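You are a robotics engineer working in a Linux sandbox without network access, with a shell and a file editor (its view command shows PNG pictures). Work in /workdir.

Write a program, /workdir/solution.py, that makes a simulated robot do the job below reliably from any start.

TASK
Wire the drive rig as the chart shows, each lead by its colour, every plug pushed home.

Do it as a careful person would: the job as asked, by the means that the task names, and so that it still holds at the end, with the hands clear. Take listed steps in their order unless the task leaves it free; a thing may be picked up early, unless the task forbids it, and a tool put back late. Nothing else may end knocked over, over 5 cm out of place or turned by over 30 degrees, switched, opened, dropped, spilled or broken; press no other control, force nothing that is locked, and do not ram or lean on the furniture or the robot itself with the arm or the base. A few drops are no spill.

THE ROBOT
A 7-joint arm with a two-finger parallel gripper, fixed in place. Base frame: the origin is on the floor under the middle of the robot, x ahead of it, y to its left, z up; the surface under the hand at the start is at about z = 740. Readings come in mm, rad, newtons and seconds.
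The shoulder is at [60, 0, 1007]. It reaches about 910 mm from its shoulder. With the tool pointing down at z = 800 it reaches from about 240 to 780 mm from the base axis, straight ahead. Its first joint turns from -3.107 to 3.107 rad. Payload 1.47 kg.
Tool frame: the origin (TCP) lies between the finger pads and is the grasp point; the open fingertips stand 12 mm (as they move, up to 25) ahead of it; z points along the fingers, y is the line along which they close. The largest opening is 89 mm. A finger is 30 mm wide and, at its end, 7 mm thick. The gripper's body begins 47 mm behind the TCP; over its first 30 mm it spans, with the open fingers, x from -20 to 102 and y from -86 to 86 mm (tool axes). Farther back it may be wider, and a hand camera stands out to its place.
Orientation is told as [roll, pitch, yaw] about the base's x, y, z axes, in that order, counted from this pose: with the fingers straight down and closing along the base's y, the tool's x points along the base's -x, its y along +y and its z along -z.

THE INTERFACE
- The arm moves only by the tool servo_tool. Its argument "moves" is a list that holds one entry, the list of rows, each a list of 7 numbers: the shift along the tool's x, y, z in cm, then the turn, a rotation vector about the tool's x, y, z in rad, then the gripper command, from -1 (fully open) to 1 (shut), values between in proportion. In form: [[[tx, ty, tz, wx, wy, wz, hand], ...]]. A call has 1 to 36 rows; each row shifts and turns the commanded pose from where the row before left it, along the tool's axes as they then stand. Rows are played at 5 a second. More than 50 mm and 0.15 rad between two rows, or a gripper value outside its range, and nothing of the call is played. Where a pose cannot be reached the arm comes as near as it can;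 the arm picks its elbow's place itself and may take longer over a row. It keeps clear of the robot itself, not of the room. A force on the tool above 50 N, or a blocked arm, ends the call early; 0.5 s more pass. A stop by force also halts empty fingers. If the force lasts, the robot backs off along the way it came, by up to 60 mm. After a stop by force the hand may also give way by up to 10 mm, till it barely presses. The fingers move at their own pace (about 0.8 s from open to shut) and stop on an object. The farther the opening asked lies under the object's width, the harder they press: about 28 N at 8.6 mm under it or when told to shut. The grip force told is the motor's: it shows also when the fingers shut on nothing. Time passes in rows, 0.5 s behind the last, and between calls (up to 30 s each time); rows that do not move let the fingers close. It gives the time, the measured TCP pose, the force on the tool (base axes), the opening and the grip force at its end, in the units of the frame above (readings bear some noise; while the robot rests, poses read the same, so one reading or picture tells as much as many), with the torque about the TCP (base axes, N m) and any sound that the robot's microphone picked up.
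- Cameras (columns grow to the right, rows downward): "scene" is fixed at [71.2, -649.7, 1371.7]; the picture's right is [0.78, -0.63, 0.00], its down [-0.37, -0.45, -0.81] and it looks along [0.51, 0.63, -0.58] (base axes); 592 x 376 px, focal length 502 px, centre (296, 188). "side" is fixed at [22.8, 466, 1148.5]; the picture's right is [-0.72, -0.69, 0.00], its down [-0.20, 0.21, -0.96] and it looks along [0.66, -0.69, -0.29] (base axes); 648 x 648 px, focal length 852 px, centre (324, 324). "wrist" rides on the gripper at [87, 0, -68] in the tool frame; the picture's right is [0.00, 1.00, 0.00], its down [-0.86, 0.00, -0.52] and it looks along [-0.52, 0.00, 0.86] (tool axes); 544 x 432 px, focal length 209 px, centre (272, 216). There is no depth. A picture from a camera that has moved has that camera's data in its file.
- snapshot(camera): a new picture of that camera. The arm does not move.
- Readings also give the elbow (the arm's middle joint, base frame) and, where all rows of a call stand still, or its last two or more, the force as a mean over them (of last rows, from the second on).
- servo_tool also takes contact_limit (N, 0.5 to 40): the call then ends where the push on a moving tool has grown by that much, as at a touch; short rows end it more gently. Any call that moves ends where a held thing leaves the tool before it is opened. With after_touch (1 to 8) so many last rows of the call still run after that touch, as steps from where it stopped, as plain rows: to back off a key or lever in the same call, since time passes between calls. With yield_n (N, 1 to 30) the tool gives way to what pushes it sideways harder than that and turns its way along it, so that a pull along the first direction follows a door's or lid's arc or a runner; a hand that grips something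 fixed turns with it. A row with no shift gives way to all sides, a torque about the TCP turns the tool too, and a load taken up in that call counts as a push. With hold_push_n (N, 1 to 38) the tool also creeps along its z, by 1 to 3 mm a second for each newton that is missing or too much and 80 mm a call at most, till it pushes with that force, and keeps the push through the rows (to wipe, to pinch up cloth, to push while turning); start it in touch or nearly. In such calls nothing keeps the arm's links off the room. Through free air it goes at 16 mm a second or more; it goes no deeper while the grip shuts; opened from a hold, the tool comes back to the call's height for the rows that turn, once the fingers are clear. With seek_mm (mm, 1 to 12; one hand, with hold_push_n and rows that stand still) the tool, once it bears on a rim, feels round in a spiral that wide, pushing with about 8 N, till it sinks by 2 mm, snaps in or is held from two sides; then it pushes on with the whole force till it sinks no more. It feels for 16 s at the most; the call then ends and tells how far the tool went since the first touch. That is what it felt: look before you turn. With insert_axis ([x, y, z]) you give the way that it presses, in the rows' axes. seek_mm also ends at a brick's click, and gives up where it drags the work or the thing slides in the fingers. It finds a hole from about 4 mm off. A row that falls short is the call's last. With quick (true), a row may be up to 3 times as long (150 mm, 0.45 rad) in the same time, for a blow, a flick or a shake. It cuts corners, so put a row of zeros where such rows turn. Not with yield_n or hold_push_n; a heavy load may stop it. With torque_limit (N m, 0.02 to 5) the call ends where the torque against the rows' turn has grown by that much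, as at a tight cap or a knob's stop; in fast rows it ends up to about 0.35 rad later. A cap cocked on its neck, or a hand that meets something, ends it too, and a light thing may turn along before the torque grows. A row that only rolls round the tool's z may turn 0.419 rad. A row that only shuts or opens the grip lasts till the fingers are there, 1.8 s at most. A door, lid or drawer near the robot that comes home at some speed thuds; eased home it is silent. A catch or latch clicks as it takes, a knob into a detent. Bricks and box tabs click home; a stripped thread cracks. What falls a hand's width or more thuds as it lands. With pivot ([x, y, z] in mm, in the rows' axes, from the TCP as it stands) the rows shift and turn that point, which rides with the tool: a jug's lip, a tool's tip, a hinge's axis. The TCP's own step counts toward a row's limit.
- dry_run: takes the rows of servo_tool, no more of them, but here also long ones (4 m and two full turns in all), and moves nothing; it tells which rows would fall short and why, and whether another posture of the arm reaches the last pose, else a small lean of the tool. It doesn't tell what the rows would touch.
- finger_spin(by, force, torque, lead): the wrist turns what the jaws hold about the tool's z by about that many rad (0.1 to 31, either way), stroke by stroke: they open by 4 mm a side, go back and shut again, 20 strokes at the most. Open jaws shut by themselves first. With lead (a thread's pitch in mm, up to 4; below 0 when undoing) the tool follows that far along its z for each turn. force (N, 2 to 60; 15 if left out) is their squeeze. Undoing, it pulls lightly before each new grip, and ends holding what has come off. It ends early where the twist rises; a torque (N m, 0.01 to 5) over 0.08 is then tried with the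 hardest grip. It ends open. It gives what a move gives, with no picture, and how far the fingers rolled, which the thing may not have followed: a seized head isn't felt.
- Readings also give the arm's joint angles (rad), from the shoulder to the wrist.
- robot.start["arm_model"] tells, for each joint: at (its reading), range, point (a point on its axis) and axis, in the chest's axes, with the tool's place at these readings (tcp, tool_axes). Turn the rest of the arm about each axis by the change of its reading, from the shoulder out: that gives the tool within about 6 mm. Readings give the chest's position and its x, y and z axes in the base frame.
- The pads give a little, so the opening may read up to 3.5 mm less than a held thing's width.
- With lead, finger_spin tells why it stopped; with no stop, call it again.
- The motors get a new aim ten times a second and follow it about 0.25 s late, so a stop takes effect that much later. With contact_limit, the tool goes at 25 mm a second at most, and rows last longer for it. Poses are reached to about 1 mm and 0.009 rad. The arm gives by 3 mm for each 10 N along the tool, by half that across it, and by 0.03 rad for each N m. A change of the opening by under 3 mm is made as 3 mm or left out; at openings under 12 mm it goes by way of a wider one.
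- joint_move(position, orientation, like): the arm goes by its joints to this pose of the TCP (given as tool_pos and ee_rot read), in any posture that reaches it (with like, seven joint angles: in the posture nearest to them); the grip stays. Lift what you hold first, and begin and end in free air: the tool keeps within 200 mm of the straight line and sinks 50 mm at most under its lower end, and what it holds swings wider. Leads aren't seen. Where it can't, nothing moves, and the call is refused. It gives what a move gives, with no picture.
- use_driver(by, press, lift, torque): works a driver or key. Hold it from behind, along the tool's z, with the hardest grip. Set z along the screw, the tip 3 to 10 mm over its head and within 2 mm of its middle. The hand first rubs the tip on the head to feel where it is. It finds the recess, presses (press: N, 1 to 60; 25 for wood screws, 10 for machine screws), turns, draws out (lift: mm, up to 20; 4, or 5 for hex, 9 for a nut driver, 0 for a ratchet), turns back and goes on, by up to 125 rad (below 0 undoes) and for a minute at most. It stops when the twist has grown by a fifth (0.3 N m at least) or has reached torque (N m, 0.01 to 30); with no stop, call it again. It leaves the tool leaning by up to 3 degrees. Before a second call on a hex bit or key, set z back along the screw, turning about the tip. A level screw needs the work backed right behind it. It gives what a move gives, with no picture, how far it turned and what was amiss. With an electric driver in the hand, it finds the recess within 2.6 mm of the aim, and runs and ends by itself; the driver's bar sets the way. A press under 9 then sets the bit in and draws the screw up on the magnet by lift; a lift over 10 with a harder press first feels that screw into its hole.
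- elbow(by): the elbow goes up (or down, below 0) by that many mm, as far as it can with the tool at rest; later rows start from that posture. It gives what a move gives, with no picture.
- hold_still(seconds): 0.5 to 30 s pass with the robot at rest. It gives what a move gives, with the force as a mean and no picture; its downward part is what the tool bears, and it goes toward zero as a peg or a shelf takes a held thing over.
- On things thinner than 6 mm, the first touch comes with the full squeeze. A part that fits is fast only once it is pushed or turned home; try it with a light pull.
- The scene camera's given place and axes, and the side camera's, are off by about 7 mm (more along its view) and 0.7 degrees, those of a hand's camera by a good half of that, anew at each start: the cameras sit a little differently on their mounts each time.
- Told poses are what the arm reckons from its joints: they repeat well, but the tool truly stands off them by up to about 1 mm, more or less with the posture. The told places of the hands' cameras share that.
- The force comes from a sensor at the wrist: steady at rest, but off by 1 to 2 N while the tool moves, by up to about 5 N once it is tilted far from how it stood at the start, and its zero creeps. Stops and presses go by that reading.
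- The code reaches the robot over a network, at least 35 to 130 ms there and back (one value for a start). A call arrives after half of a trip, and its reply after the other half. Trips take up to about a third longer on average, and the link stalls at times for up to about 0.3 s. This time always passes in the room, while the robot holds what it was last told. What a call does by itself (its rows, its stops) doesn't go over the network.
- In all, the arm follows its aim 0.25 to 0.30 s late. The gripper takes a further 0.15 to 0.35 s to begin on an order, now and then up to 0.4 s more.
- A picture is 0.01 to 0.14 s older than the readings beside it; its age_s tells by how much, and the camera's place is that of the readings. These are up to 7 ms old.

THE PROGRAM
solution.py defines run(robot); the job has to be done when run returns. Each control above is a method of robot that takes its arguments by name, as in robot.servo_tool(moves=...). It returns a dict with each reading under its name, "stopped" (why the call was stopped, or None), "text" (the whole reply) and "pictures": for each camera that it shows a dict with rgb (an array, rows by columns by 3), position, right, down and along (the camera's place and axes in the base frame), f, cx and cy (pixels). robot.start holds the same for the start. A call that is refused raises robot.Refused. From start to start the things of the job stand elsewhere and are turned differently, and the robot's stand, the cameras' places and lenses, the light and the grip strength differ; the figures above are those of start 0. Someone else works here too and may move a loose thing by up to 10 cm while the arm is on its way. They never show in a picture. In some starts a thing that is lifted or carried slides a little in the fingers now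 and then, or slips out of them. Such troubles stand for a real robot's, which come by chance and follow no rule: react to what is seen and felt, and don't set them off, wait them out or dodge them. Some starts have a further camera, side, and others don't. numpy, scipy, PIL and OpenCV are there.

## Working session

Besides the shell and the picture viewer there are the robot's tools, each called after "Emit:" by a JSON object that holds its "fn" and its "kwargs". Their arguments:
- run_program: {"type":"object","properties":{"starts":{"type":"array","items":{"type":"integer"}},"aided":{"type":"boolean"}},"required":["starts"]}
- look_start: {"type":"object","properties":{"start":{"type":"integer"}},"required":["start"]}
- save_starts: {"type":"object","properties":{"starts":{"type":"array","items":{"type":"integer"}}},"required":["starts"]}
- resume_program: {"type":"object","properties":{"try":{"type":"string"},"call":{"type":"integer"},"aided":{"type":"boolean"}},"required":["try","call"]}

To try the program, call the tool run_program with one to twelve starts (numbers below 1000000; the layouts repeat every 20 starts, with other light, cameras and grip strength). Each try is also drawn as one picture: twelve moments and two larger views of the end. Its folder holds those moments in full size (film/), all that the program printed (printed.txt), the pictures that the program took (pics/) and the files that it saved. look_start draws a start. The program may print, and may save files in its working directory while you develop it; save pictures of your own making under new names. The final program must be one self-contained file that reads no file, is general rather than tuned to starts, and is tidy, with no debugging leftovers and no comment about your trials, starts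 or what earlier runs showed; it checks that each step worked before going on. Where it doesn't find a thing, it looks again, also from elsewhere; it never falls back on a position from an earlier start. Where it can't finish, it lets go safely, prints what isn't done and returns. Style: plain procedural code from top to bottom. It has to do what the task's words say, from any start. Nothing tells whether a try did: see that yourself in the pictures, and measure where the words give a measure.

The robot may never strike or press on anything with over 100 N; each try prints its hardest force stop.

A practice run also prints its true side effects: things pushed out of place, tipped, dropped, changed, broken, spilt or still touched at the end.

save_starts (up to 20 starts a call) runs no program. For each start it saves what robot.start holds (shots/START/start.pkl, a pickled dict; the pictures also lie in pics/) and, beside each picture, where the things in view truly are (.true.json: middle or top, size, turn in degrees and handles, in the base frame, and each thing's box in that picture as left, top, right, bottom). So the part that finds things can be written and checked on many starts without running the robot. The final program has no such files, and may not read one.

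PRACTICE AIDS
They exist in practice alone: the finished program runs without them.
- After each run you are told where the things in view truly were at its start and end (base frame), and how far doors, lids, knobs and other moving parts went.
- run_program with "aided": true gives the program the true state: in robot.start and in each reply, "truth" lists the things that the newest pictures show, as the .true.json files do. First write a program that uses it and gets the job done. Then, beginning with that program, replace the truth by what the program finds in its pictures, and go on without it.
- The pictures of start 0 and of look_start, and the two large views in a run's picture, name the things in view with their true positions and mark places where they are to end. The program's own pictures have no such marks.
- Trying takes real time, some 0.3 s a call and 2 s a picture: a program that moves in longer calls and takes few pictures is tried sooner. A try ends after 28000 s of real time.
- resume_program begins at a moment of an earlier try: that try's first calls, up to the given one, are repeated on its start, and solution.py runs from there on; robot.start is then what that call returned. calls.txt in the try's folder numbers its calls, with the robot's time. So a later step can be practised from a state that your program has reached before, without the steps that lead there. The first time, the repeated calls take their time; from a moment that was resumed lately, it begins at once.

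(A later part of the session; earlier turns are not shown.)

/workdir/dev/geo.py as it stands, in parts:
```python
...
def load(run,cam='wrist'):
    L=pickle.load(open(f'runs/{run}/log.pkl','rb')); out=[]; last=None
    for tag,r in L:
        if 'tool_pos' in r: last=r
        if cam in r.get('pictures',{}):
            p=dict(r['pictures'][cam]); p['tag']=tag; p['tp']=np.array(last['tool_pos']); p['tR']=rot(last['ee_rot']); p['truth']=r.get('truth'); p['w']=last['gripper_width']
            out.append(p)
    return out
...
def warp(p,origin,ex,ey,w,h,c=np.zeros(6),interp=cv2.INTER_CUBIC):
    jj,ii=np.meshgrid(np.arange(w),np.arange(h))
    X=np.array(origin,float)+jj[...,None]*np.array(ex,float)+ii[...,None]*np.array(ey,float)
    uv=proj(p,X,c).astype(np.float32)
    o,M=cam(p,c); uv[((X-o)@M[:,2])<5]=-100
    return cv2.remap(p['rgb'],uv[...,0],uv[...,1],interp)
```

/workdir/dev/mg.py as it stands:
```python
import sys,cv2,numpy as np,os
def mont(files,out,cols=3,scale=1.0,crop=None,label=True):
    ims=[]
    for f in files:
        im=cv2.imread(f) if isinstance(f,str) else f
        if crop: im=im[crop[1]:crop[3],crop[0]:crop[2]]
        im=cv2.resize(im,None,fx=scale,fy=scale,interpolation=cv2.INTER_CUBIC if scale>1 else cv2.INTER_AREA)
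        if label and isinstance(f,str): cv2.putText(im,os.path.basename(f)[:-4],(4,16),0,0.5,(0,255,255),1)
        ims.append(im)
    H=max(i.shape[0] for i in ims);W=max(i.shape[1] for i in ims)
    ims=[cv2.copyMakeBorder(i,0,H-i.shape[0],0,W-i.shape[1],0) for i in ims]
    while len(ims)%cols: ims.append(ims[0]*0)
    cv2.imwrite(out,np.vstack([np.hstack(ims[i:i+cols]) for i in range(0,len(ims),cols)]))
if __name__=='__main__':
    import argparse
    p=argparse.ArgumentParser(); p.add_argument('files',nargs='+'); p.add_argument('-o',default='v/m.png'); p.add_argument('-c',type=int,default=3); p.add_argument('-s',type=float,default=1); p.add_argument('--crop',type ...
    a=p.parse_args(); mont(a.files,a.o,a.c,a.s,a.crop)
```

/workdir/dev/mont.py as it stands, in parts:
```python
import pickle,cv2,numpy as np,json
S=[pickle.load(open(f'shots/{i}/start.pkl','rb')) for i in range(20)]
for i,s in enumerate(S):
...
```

View /workdir/v/m.png

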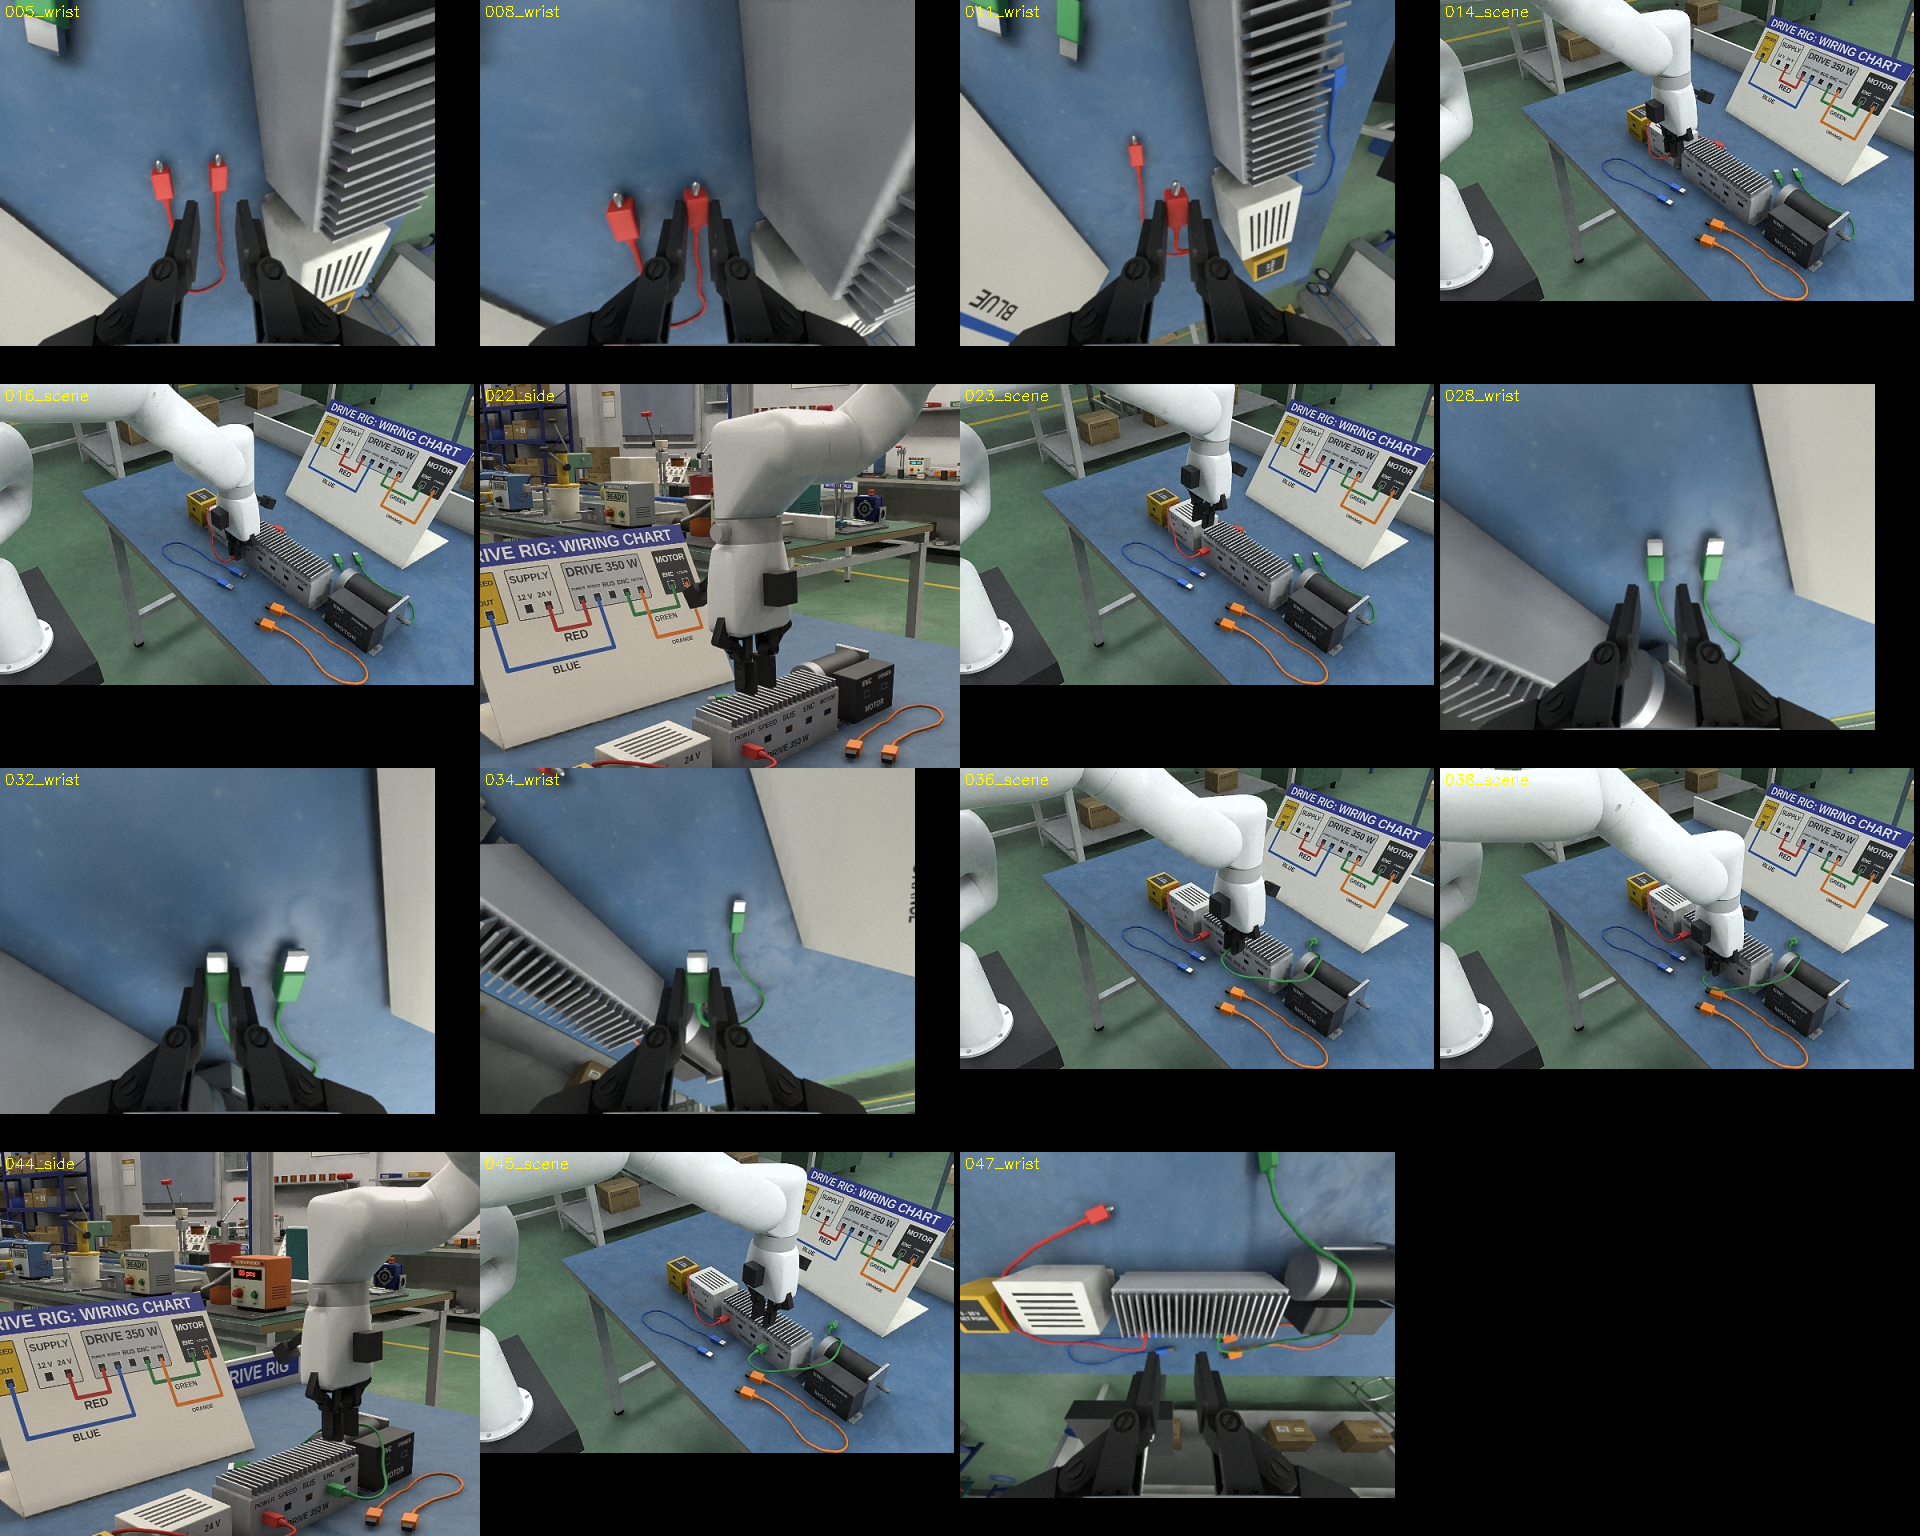

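```bash
cd /workdir; python3 - <<'E'
import pickle
for run in ('004_start0','005_start0','006_start0'):
    L=pickle.load(open(f'runs/{run}/log.pkl','rb'))
    base=set(L[0][1])|{"joints allow a turn about the tool's z of",'taken','truth'}
    for i,(t,r) in enumerate(L):
        ex={k:v for k,v in r.items() if k not in base}
        if ex: print(run,i,t,ex)
print(L[2][1]['text'])
print([r['text'] for t,r in L if r['stopped']][0])
E
```

```text
004_start0 2  {'out of reach, approached as far as the arm can': 'row 4 (row 4: joint 7 at its end (1 is at the shoulder); short by 7.0 mm and 0.105 rad)'}
004_start0 3  {'out of reach, approached as far as the arm can': 'row 1 (row 1: joint 7 at its end (1 is at the shoulder); short by 29.0 mm and 0.0 rad)'}
004_start0 6 shut {'mean force': [0.17, 0.03, -0.24]}
004_start0 14  {'mean force': [0.18, 0.25, -0.19]}
004_start0 16 push {'mean force': [0.15, 0.15, -0.17]}
004_start0 17 push {'mean force': [0.15, 0.15, -0.3]}
004_start0 18 push {'mean force': [0.07, 0.09, -0.23]}
004_start0 19 push {'mean force': [0.16, 0.17, -0.28]}
004_start0 20 push {'mean force': [0.19, 0.14, -0.15]}
004_start0 21 push {'mean force': [0.22, 0.15, -0.08]}
004_start0 22 push {'mean force': [0.14, 0.01, -0.28]}
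004_start0 23 push {'mean force': [0.23, 0.08, -0.38]}
004_start0 24 push {'mean force': [0.19, -0.04, -0.12]}
004_start0 25 push {'mean force': [0.12, 0.07, -0.17]}
004_start0 26 push {'mean force': [0.22, 0.11, -0.21]}
004_start0 27 push {'mean force': [0.15, -0.04, -0.39]}
004_start0 28 push {'mean force': [0.19, -0.05, -0.24]}
004_start0 29 push {'mean force': [0.28, 0.07, -0.2]}
004_start0 31  {'mean force': [-0.56, -0.22, -0.06]}
004_start0 32  {'mean force': [0.16, 0.05, -0.36]}
005_start0 6 shut {'mean force': [-0.09, 0.16, -0.04]}
005_start0 15  {'mean force': [0.32, 0.01, -0.36]}
005_start0 17 push {'mean force': [0.42, 0.0, -0.26]}
005_start0 18 push {'mean force': [0.33, -0.02, -0.28]}
005_start0 19 push {'mean force': [-1.91, -0.78, 1.88]}
005_start0 20 push {'mean force': [-3.12, -1.19, 2.26]}
005_start0 21 push {'mean force': [-4.63, -1.58, 3.24]}
005_start0 22 push {'mean force': [-5.67, -1.23, 2.57]}
005_start0 23 push {'mean force': [-5.02, -1.46, 3.8]}
005_start0 24 push {'mean force': [-6.96, -1.56, 4.76]}
005_start0 25 push {'mean force': [-9.6, -2.14, 5.91]}
005_start0 26 push {'mean force': [-11.42, -1.9, 6.44]}
005_start0 27 push {'mean force': [-14.16, -3.0, 7.77]}
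005_start0 28 push {'mean force': [-14.89, -3.28, 8.06], 'heard': 'snap'}
005_start0 29 push {'mean force': [-10.82, -2.52, 6.67]}
005_start0 30 push {'mean force': [-14.11, -3.25, 8.41]}
005_start0 31 push {'mean force': [-16.77, -3.64, 9.73]}
005_start0 32 push {'mean force': [-18.45, -3.22, 10.3]}
005_start0 34  {'mean force': [-1.04, -0.28, -0.44]}
005_start0 35  {'mean force': [-0.02, -0.1, -0.24]}
006_start0 2  {'out of reach, approached as far as the arm can': 'row 2 (row 2: the arm is stretched; short by 3.0 mm and 0.017 rad)'}
006_start0 6 shut {'mean force': [-0.12, -0.05, 0.15]}
006_start0 15  {'mean force': [-8.44, 0.54, 0.98], 'the tool went since the first touch': [11.3, -2.9, 7.8], 'heard': 'snap', 'stopped in row 3': 'it sank and bears again, or is held from two sides; the commanded pose is now the measured one'}
006_start0 16 rest {'mean force': [-1.01, 0.03, 0.0]}
006_start0 17  {'mean force': [-0.18, -0.02, -0.28]}
006_start0 26 shut {'mean force': [0.13, 0.15, 0.22]}
006_start0 34  {'mean force': [-8.53, 1.07, 1.68], 'the tool went since the first touch': [14.0, -2.2, 4.2], 'heard': 'snap', 'stopped in row 3': 'it sank and bears again, or is held from two sides; the commanded pose is now the measured one'}
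006_start0 35 rest {'mean force': [-1.23, 0.2, -0.18]}
006_start0 36  {'mean force': [-0.38, 0.15, -0.27]}
clock: 4.1
tool_pos: [705.2, -97.5, 859.9]
ee_rot: [0.234, -0.002, 1.309]
contact_force: [0.1, -0.2, -0.6]
torque: [0.02, 0.04, -0.01]
gripper_width: 25.7
grip_force: 0.1
joint angles: [-0.297, 1.136, 0.44, 0.606, -0.349, 1.679, 1.782]
elbow: [339.9, -62.0, 1087.0]
out of reach, approached as far as the arm can: row 2 (row 2: the arm is stretched; short by 3.0 mm and 0.017 rad)
joints allow a turn about the tool's z of: [1.396, -4.887]
chest position: [-0.2, -0.1, 1007.0]
chest axes: [[1.0, 0.0001, 0.0], [-0.0001, 1.0, 0.0], [0.0, 0.0, 1.0]]
clock: 28.2
tool_pos: [543.5, -92.3, 809.7]
ee_rot: [-0.016, -0.075, -3.138]
contact_force: [-1.3, 0.0, -0.1]
mean force: [-8.44, 0.54, 0.98]
torque: [-0.01, -0.01, 0.02]
gripper_width: 15.7
grip_force: 27.8
joint angles: [-0.836, 0.442, 0.686, 2.051, -0.365, 0.853, 0.065]
elbow: [192.9, -98.0, 1255.1]
joints allow a turn about the tool's z of: [3.316, -3.491]
the tool went since the first touch: [11.3, -2.9, 7.8]
chest position: [-0.2, -0.1, 1007.0]
chest axes: [[1.0, 0.0, 0.0], [0.0, 1.0, 0.0], [0.0, 0.0, 1.0]]
heard: snap
stopped in row 3: it sank and bears again, or is held from two sides; the commanded pose is now the measured one
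```

```bash
cd /workdir; python3 - <<'E'
import sys,json; sys.path.insert(0,'dev')
from geo import *
from mg import mont
ims=[]
for i in range(20):
    s=pickle.load(open(f'shots/{i}/start.pkl','rb')); p=s['pictures']['wrist']
    T={}
    for c in ['scene','wrist','side']:
        for t in json.load(open(f'shots/{i}/pics/000_{c}.true.json'))['things']: T[(t['name'],tuple(t['centre']))]=t
    m=np.mean([k[1] for k in T if 'plug' in k[0]],0)
    im=warp(p,[m[0]+170,m[1]+420,812],[0,-1.6,0],[-1.6,0,0],500,200)[:,:,::-1].copy()
    cv2.putText(im,str(i),(5,20),0,0.7,(0,255,255),2)
    ims.append(im)
mont(ims,'v/m.png',4)
E
```

```text
(no output)
```

View /workdir/v/m.png

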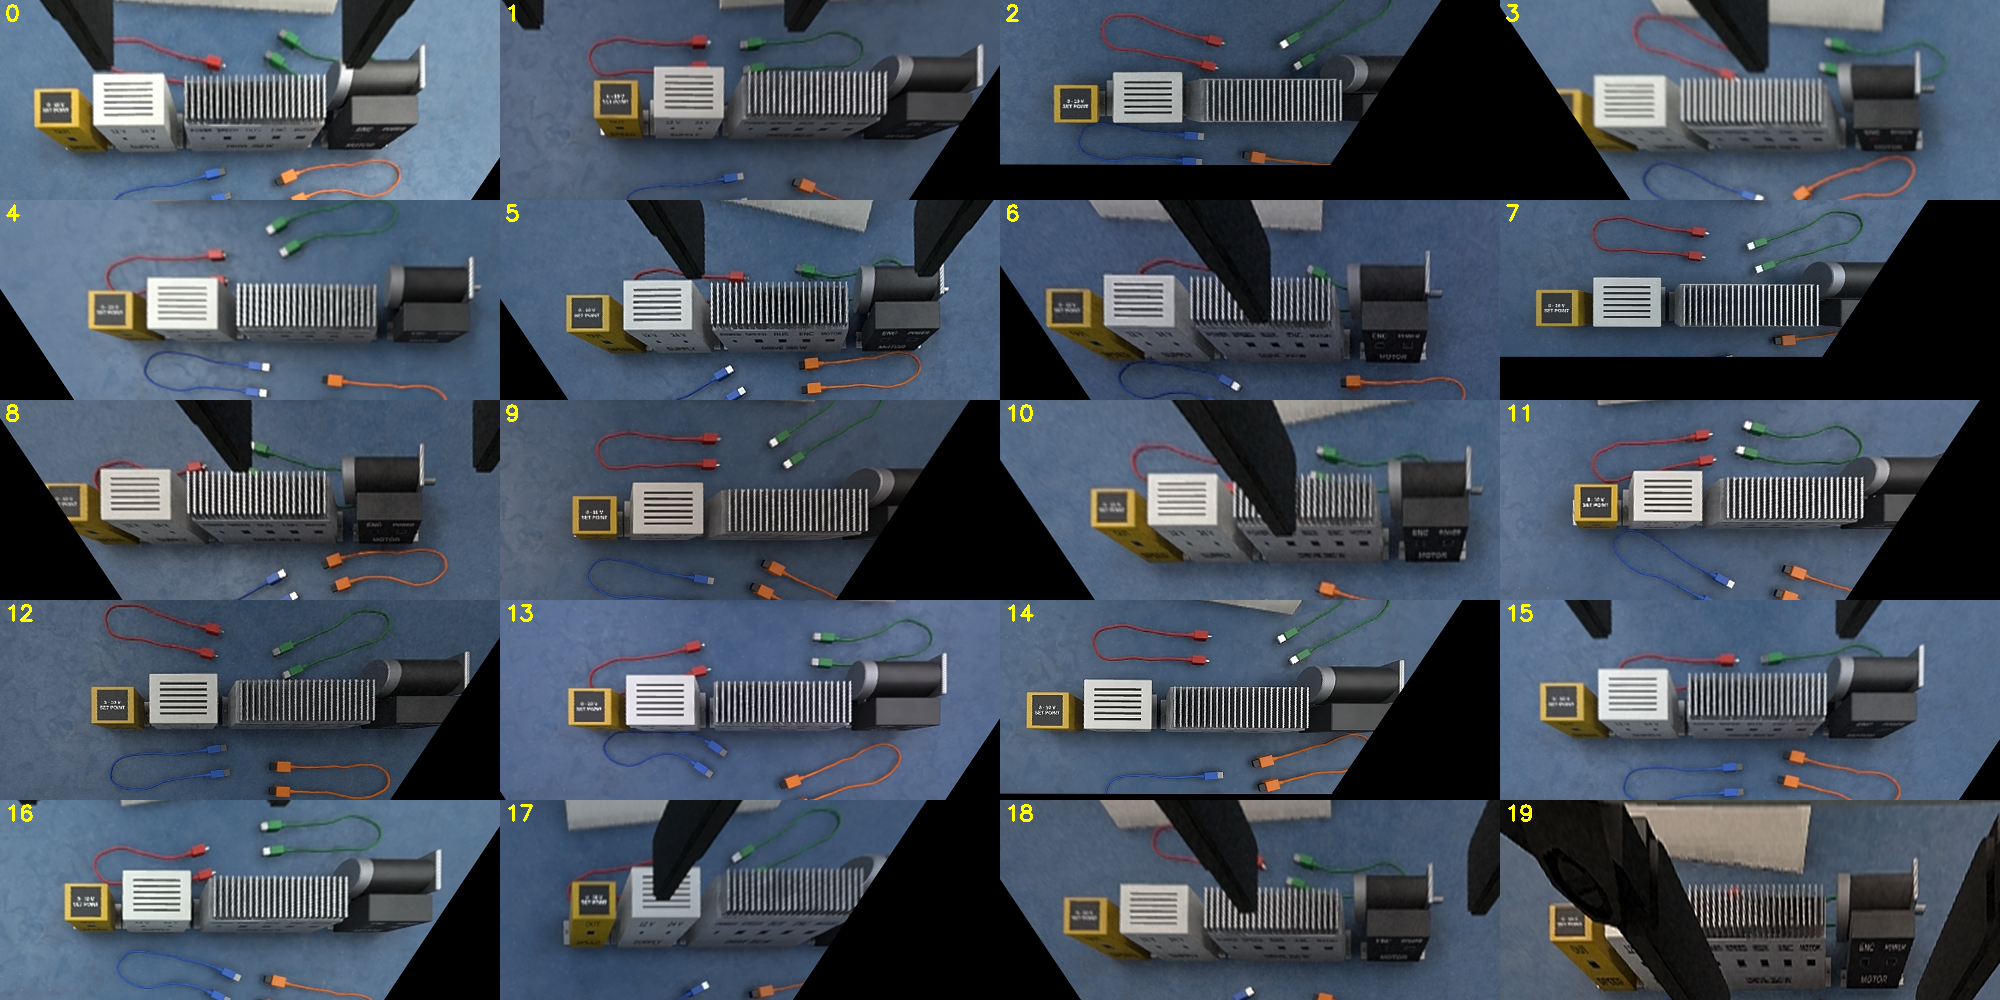

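```bash
cd /workdir; python3 - <<'E'
import sys,json; sys.path.insert(0,'dev')
from geo import *
from mg import mont
for i in range(20):
    s=pickle.load(open(f'shots/{i}/start.pkl','rb')); p=s['pictures']['wrist']
    im=cv2.GaussianBlur(p['rgb'].astype(np.float32),(0,0),0.7)+4
    u=np.log(im[...,0]/im[...,1]); v=np.log(im[...,2]/im[...,1])
    m=(v-u>0.3)&(im.sum(-1)>150)
    tu,tv=np.median(u[m]),np.median(v[m]); out=f'{i} table {np.median(im[m],0).round()} {tu:.2f} {tv:.2f} sd {np.percentile(v[m],[5,95,99]).round(2)}'
    D={}
    for t in json.load(open(f'shots/{i}/pics/000_wrist.true.json'))['things']:
        if 'plug' in t['name']:
            b=t['box']; sl=np.s_[max(b[1]-2,0):b[3]+2,max(b[0]-2,0):b[2]+2]
            f={'b':v-tv,'r':u,'o':u-v,'g':-u-v}[t['name'][0]][sl].ravel(); k=np.argsort(f)[-25:]
            D[t['name'][0]]=f" {t['name'][0]} {np.median(u[sl].ravel()[k]):.2f},{np.median(v[sl].ravel()[k]):.2f}"
    print(out,*[D[k] for k in sorted(D)])
for i in (7,12,13,14):
    for c in ['scene','wrist','side']:
        for t in json.load(open(f'shots/{i}/pics/000_{c}.true.json'))['things']:
            if 'chart' in t['name']: print(i,t)
mont([f'shots/{i}/pics/000_{c}.png' for i in (18,19) for c in ('scene',)],'v/m.png',2)
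E
```

```text
0 table [101. 128. 157.] -0.23 0.19 sd [0.14 0.23 0.44]  b -0.59,0.61  g -0.93,-0.49  o 0.43,-0.63  r 1.09,-0.08
1 table [ 74.  90. 114.] -0.19 0.22 sd [0.19 0.26 0.5 ]  b -0.48,0.61  g -0.85,-0.42  o 0.63,-0.65  r 1.19,0.04Traceback (most recent call last):
  File "<stdin>", line 13, in <module>
KeyError: 'box'
```

View /workdir/v/m.png

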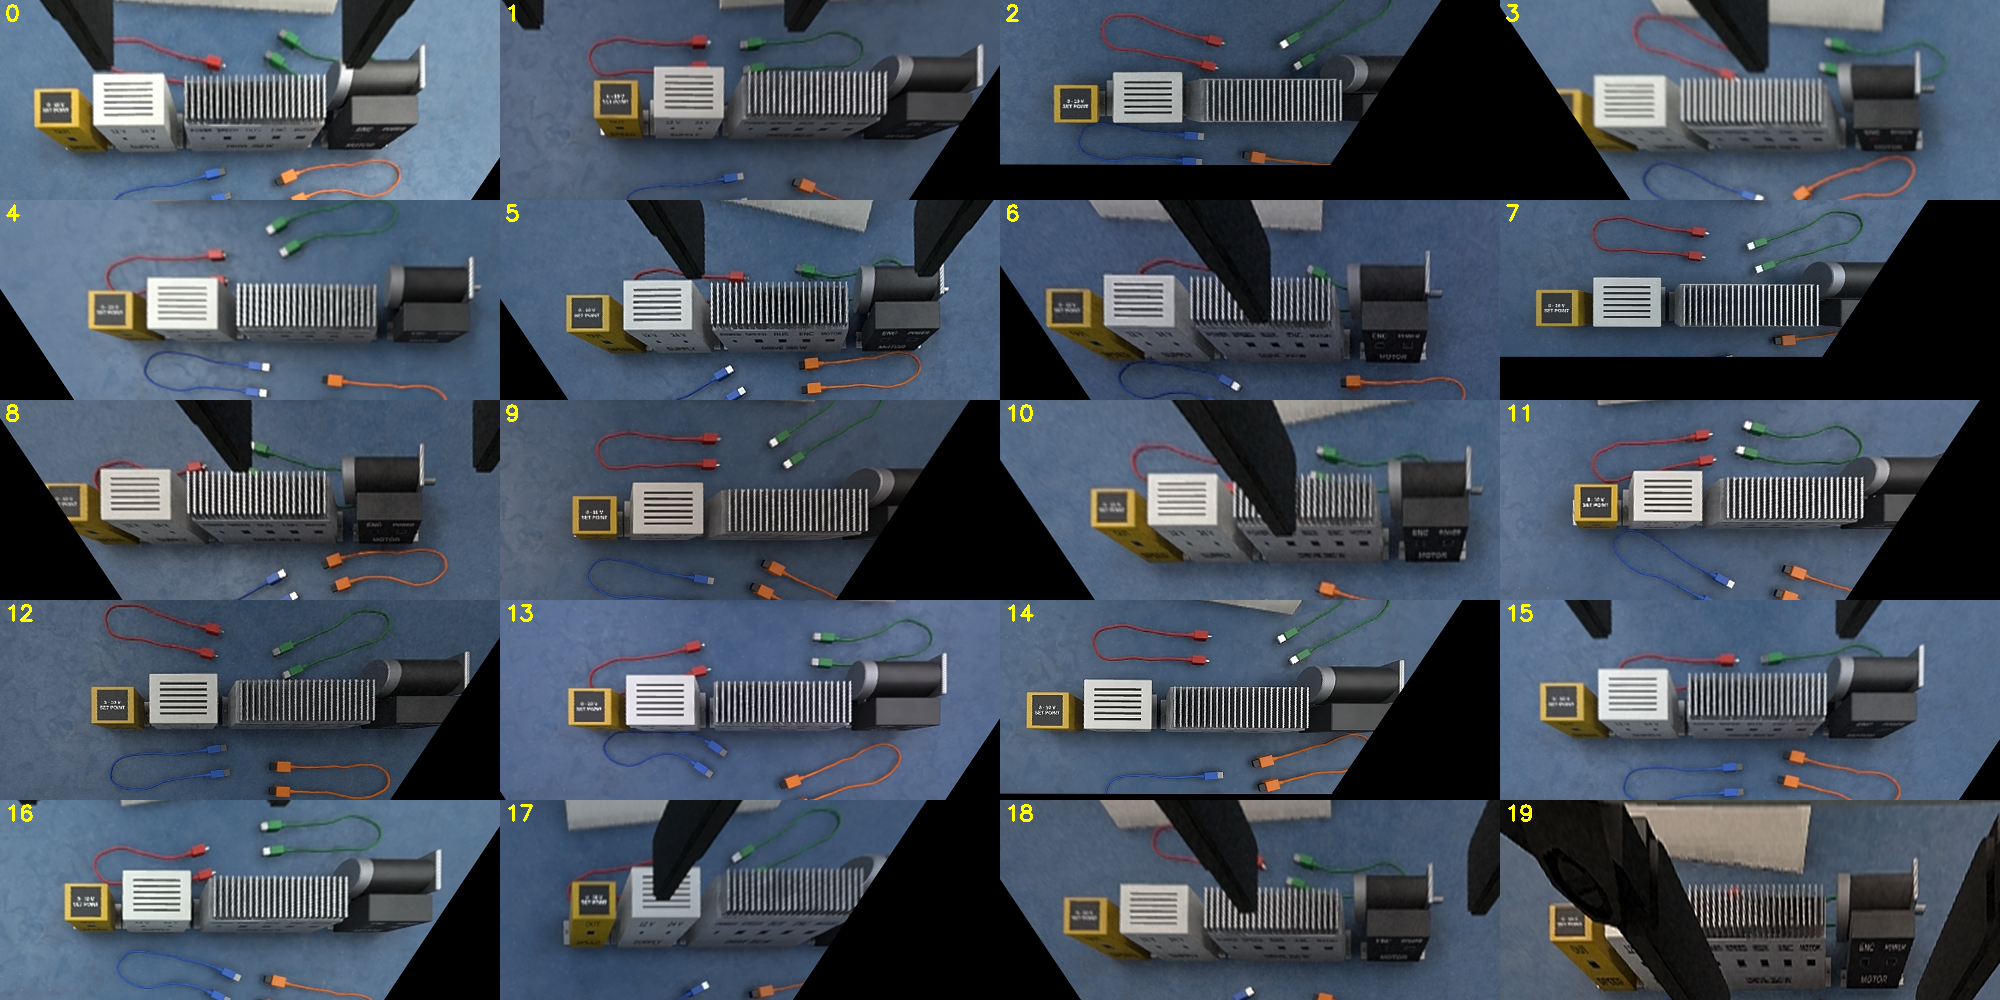

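```bash
cd /workdir; ls; ls dev runs; cat dev/base.py; cat dev/geo.py; cat dev/ba.py; cat dev/mg.py; cat dev/e1.py
```

```text
dev
pics
runs
shots
solution.py
start0
v
dev:
ba.py
base.py
e1.py
geo.py
mg.py
mont.py

runs:
002_start0
003_start0
004_start0
005_start0
006_start0
import numpy as np, pickle, time
from scipy.spatial.transform import Rotation as Rot
R0=np.diag([-1.,1,-1])
def rot(rpy): return Rot.from_euler('xyz',rpy).as_matrix()@R0
class A: pass
a=A()
LOG=[]
def take(r,tag='',reset=False):
    if 'tool_pos' in r:
        a.mp=np.array(r['tool_pos'],float); a.mR=rot(r['ee_rot']); a.r=r
        if reset or 'commanded pose' in r['text']: a.p,a.R=a.mp.copy(),a.mR.copy()
    LOG.append((tag,r))
    return r
def hand(w): return float(np.clip(1-2*w/89.,-1,1))
def rows_to(p0,R0_,p,R,g,step=45,turn=0.14):
    rv=Rot.from_matrix(R0_.T@R).as_rotvec()
    n=int(max(1,np.ceil(np.linalg.norm(p-p0)/step),np.ceil(np.linalg.norm(rv)/turn)))
    out=[]
    for i in range(n):
        Ri=R0_@Rot.from_rotvec(rv*i/n).as_matrix()
        out.append([*(Ri.T@(p-p0)/n/10),*(rv/n),g])
    return out
def show(tag,r):
    print(tag,'cmd',np.round(a.p,1),'got',r['tool_pos'],r['ee_rot'],'F',r['contact_force'],'w',r['gripper_width'],r['grip_force'],'q',np.round(r['joint angles'],2)[[0,2,4,6]],'t',r['clock'],r['stopped'] or '',[l for l in r['text'].split('\n') if l.split(':')[0] not in r and not l.startswith('stops so')] or '')
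def go(robot,p=None,R=None,g=None,step=45,turn=0.14,still=0,tag='',**kw):
    if R is None: R=a.R
    if p is None: p=a.p
    if g is not None: a.g=g
    rows=rows_to(a.p,a.R,np.array(p,float),R,a.g,step,turn)+[[0,0,0,0,0,0,a.g]]*still
    rows=[[float(x) for x in r] for r in rows]
    a.p,a.R=np.array(p,float),R
    for i in range(0,len(rows),36):
        r=take(robot.servo_tool(moves=[rows[i:i+36]],**kw),tag)
        if r['stopped']: break
    show(tag,r)
    return r
def snap(robot,tag,cam='wrist'):
    r=robot.snapshot(camera=cam); take(r,tag); return r
def save():
    pickle.dump(LOG,open('log.pkl','wb'))
import numpy as np,pickle,cv2
from scipy.spatial.transform import Rotation as Rot
from scipy.optimize import least_squares
R0=np.diag([-1.,1,-1])
def rot(rpy): return Rot.from_euler('xyz',rpy).as_matrix()@R0
def load(run,cam='wrist'):
    L=pickle.load(open(f'runs/{run}/log.pkl','rb')); out=[]; last=None
    for tag,r in L:
        if 'tool_pos' in r: last=r
        if cam in r.get('pictures',{}):
            p=dict(r['pictures'][cam]); p['tag']=tag; p['tp']=np.array(last['tool_pos']); p['tR']=rot(last['ee_rot']); p['truth']=r.get('truth'); p['w']=last['gripper_width']
            out.append(p)
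    return out
def cam(p,c=np.zeros(6)):
    M=np.array([p['right'],p['down'],p['along']]).T
    u,s,vt=np.linalg.svd(M); M=u@vt
    return np.array(p['position'])+M@c[:3], M@Rot.from_rotvec(c[3:6]).as_matrix()
def proj(p,X,c=np.zeros(6)):
    o,M=cam(p,c); q=(np.asarray(X,float)-o)@M
    return q[...,:2]/q[...,2:]*p['f']+[p['cx']-.5,p['cy']-.5]
def ray(p,uv,c=np.zeros(6)):
    o,M=cam(p,c); uv=np.asarray(uv,float)
    d=np.concatenate([(uv-[p['cx']-.5,p['cy']-.5])/p['f'],np.ones(uv.shape[:-1]+(1,))],-1)@M.T
    return o,d/np.linalg.norm(d,axis=-1,keepdims=True)
def onz(p,uv,z,c=np.zeros(6)):
    o,d=ray(p,uv,c); return o+d*((z-o[2])/d[...,2:])
def warp(p,origin,ex,ey,w,h,c=np.zeros(6),interp=cv2.INTER_CUBIC):
    jj,ii=np.meshgrid(np.arange(w),np.arange(h))
    X=np.array(origin,float)+jj[...,None]*np.array(ex,float)+ii[...,None]*np.array(ey,float)
    uv=proj(p,X,c).astype(np.float32)
    o,M=cam(p,c); uv[((X-o)@M[:,2])<5]=-100
    return cv2.remap(p['rgb'],uv[...,0],uv[...,1],interp)
import sys; sys.path.insert(0,'dev')
from geo import *
def matches(P,planes):
    """Patch matches between plane-rectified views."""
    out=[]
    for (org,ex,ey,w,h) in planes:
        W=[cv2.cvtColor(warp(p,org,ex,ey,w,h),cv2.COLOR_RGB2GRAY) for p in P]
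        sift=cv2.SIFT_create(contrastThreshold=0.02)
        F=[]
        for p,g in zip(P,W):
            m=cv2.erode((g>0).astype(np.uint8),np.ones((15,15)))
            k,d=sift.detectAndCompute(g,m)
            xy=np.array([q.pt for q in k]).reshape(-1,2)-0.25
            uv=proj(p,np.array(org)+xy[:,:1]*np.array(ex)+xy[:,1:]*np.array(ey))
            F.append((xy,uv,d))
        for i in range(len(P)):
            for j in range(i):
                if F[i][2] is None or F[j][2] is None or len(F[j][2])<3: continue
                for m,n in cv2.BFMatcher().knnMatch(F[i][2],F[j][2],k=2):
                    if m.distance<0.7*n.distance and np.linalg.norm(F[i][0][m.queryIdx]-F[j][0][m.trainIdx])<30:
                        out.append((i,j,*F[i][1][m.queryIdx],*F[j][1][m.trainIdx]))
    return np.array(out)
def solve(P,M,extra=False):
    I=M[:,0].astype(int);J=M[:,1].astype(int)
    def res(x):
        c=x[:6]; O=[];Rm=[]
        for p in P:
            o,R=cam(p,c);O.append(o);Rm.append(R)
        O=np.array(O);Rm=np.array(Rm); p=P[0]
        def d(uv,K):
            q=(uv-[p['cx']-.5,p['cy']-.5])/p['f']
            if extra: q=q*(1+x[6]+x[7]*(q**2).sum(1,keepdims=True))
            v=np.einsum('nij,nj->ni',Rm[K],np.c_[q,np.ones(len(q))]); return v/np.linalg.norm(v,axis=1,keepdims=True)
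        a,b=d(M[:,2:4],I),d(M[:,4:6],J); B=O[J]-O[I]
        n=np.cross(a,b); 
        n1=np.cross(B,a);n2=np.cross(B,b)
        return np.r_[(n*B).sum(1)/np.sqrt((n1**2).sum(1)+(n2**2).sum(1))*209, x[:3]/20,x[3:6]/0.05]
    s=least_squares(res,np.zeros(8 if extra else 6),loss='cauchy',f_scale=0.4,x_scale=[1,1,1,.005,.005,.005,.005,.005][:8 if extra else 6])
    print(np.round(s.x,4),'med',np.median(abs(s.fun)),len(M),'sd',np.round(np.sqrt(np.diag(np.linalg.inv(s.jac.T@s.jac)))*0.4,4))
    return s.x
if __name__=='__main__':
    P=[p for p in load(sys.argv[1]) if p['tag']=='cal']
    for p in P:
        o,M=cam(p); print(p['tag'],np.round(p['tR'].T@(o-p['tp']),2),np.round(Rot.from_matrix(p['tR'].T@M).as_rotvec(),4),p['age_s'])
    M=matches(P,[([360,200,745],[0,-.6,0],[.6,0,0],1000,700),([567,170,835],[0,-.5,0],[0,0,-.5],1200,200),([540,200,812],[0,-.5,0],[.5,0,0],1200,260)])
    solve(P,M); solve(P,M,True)
import sys,cv2,numpy as np,os
def mont(files,out,cols=3,scale=1.0,crop=None,label=True):
    ims=[]
    for f in files:
        im=cv2.imread(f) if isinstance(f,str) else f
        if crop: im=im[crop[1]:crop[3],crop[0]:crop[2]]
        im=cv2.resize(im,None,fx=scale,fy=scale,interpolation=cv2.INTER_CUBIC if scale>1 else cv2.INTER_AREA)
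        if label and isinstance(f,str): cv2.putText(im,os.path.basename(f)[:-4],(4,16),0,0.5,(0,255,255),1)
        ims.append(im)
    H=max(i.shape[0] for i in ims);W=max(i.shape[1] for i in ims)
    ims=[cv2.copyMakeBorder(i,0,H-i.shape[0],0,W-i.shape[1],0) for i in ims]
    while len(ims)%cols: ims.append(ims[0]*0)
    cv2.imwrite(out,np.vstack([np.hstack(ims[i:i+cols]) for i in range(0,len(ims),cols)]))
if __name__=='__main__':
    import argparse
    p=argparse.ArgumentParser(); p.add_argument('files',nargs='+'); p.add_argument('-o',default='v/m.png'); p.add_argument('-c',type=int,default=3); p.add_argument('-s',type=float,default=1); p.add_argument('--crop',type=int,nargs=4)
    a=p.parse_args(); mont(a.files,a.o,a.c,a.s,a.crop)
def tr(r,col):
    T=[t for t in r['truth'] if t['name']==col+' plug']
    print('   truth',[(t['centre'],t['yaw'],t['tilt'],t['foot_top_z']) for t in T]); return T
def turn(robot,p,yaw,**k):
    n=int(np.ceil(abs(yaw-a.yaw)/1.5)) or 1
    p0=a.p.copy();y0=a.yaw
    for i in range(1,n+1): go(robot,p0+(np.array(p)-p0)*i/n,rot([0,0,y0+(yaw-y0)*i/n]),**k)
    a.yaw=yaw
def pick(robot,c,yaw,front,roll=0,w=26):
    d=np.array([np.cos(yaw),np.sin(yaw),0]); tip=np.array([*c,741.+(w/2+7)*abs(np.sin(roll))])+d*(front-17.5)
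    R=rot([0,0,yaw+np.pi])@Rot.from_rotvec([roll,0,0]).as_matrix()
    p=tip-R[:,2]*25
    turn(robot,p+[0,0,110],yaw+np.pi,g=hand(w))
    go(robot,p-R[:,2]*90,R); print('zaxis',R[:,2])
    go(robot,p-R[:,2]*40,step=10,contact_limit=6,still=1); snap(robot,'pre')
    go(robot,p,step=4,contact_limit=5)
    go(robot,g=1,still=2,tag='shut'); snap(robot,'held')
    go(robot,p-R[:,2]*100,step=20,tag='lift'); snap(robot,'lift')
    return 25-(747+7.5*abs(np.sin(roll))-tip[2])
def put(robot,col,y,dz,nose,off=(0,0)):
    turn(robot,[559.8-17.5-nose-12,y,865],np.pi,step=25); tr(snap(robot,'m','scene'),col)
    go(robot,[559.8-17.5-nose-3,y+off[0],782+dz+off[1]],step=15,still=1); tr(snap(robot,'m','scene'),col)
    r=take(robot.servo_tool(moves=[[[0,0,0,0,0,0,1]]*3],hold_push_n=20,seek_mm=5,insert_axis=[1,0,0]),reset=True); show('seek',r)
    go(robot,a.p,still=2,tag='rest'); go(robot,g=hand(24),still=2)
    go(robot,a.p+[0,0,80],step=20); tr(snap(robot,'m','side'),col); return tr(snap(robot,'m','scene'),col)
def run(robot):
    take(robot.start,'start',True); a.g=-1; a.yaw=0
    dz=pick(robot,(678,-95),np.radians(-105),13,roll=-0.26)
    put(robot,'red',-91,dz,9,(1.5,0))
    dz=pick(robot,(728,-227),np.radians(56),10.5,roll=0)
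    put(robot,'green',-217.5,dz,12,(2,-2))
    go(robot,[620,-150,950]); r=snap(robot,'o'); tr(r,'red'); tr(r,'green')
    save()
```

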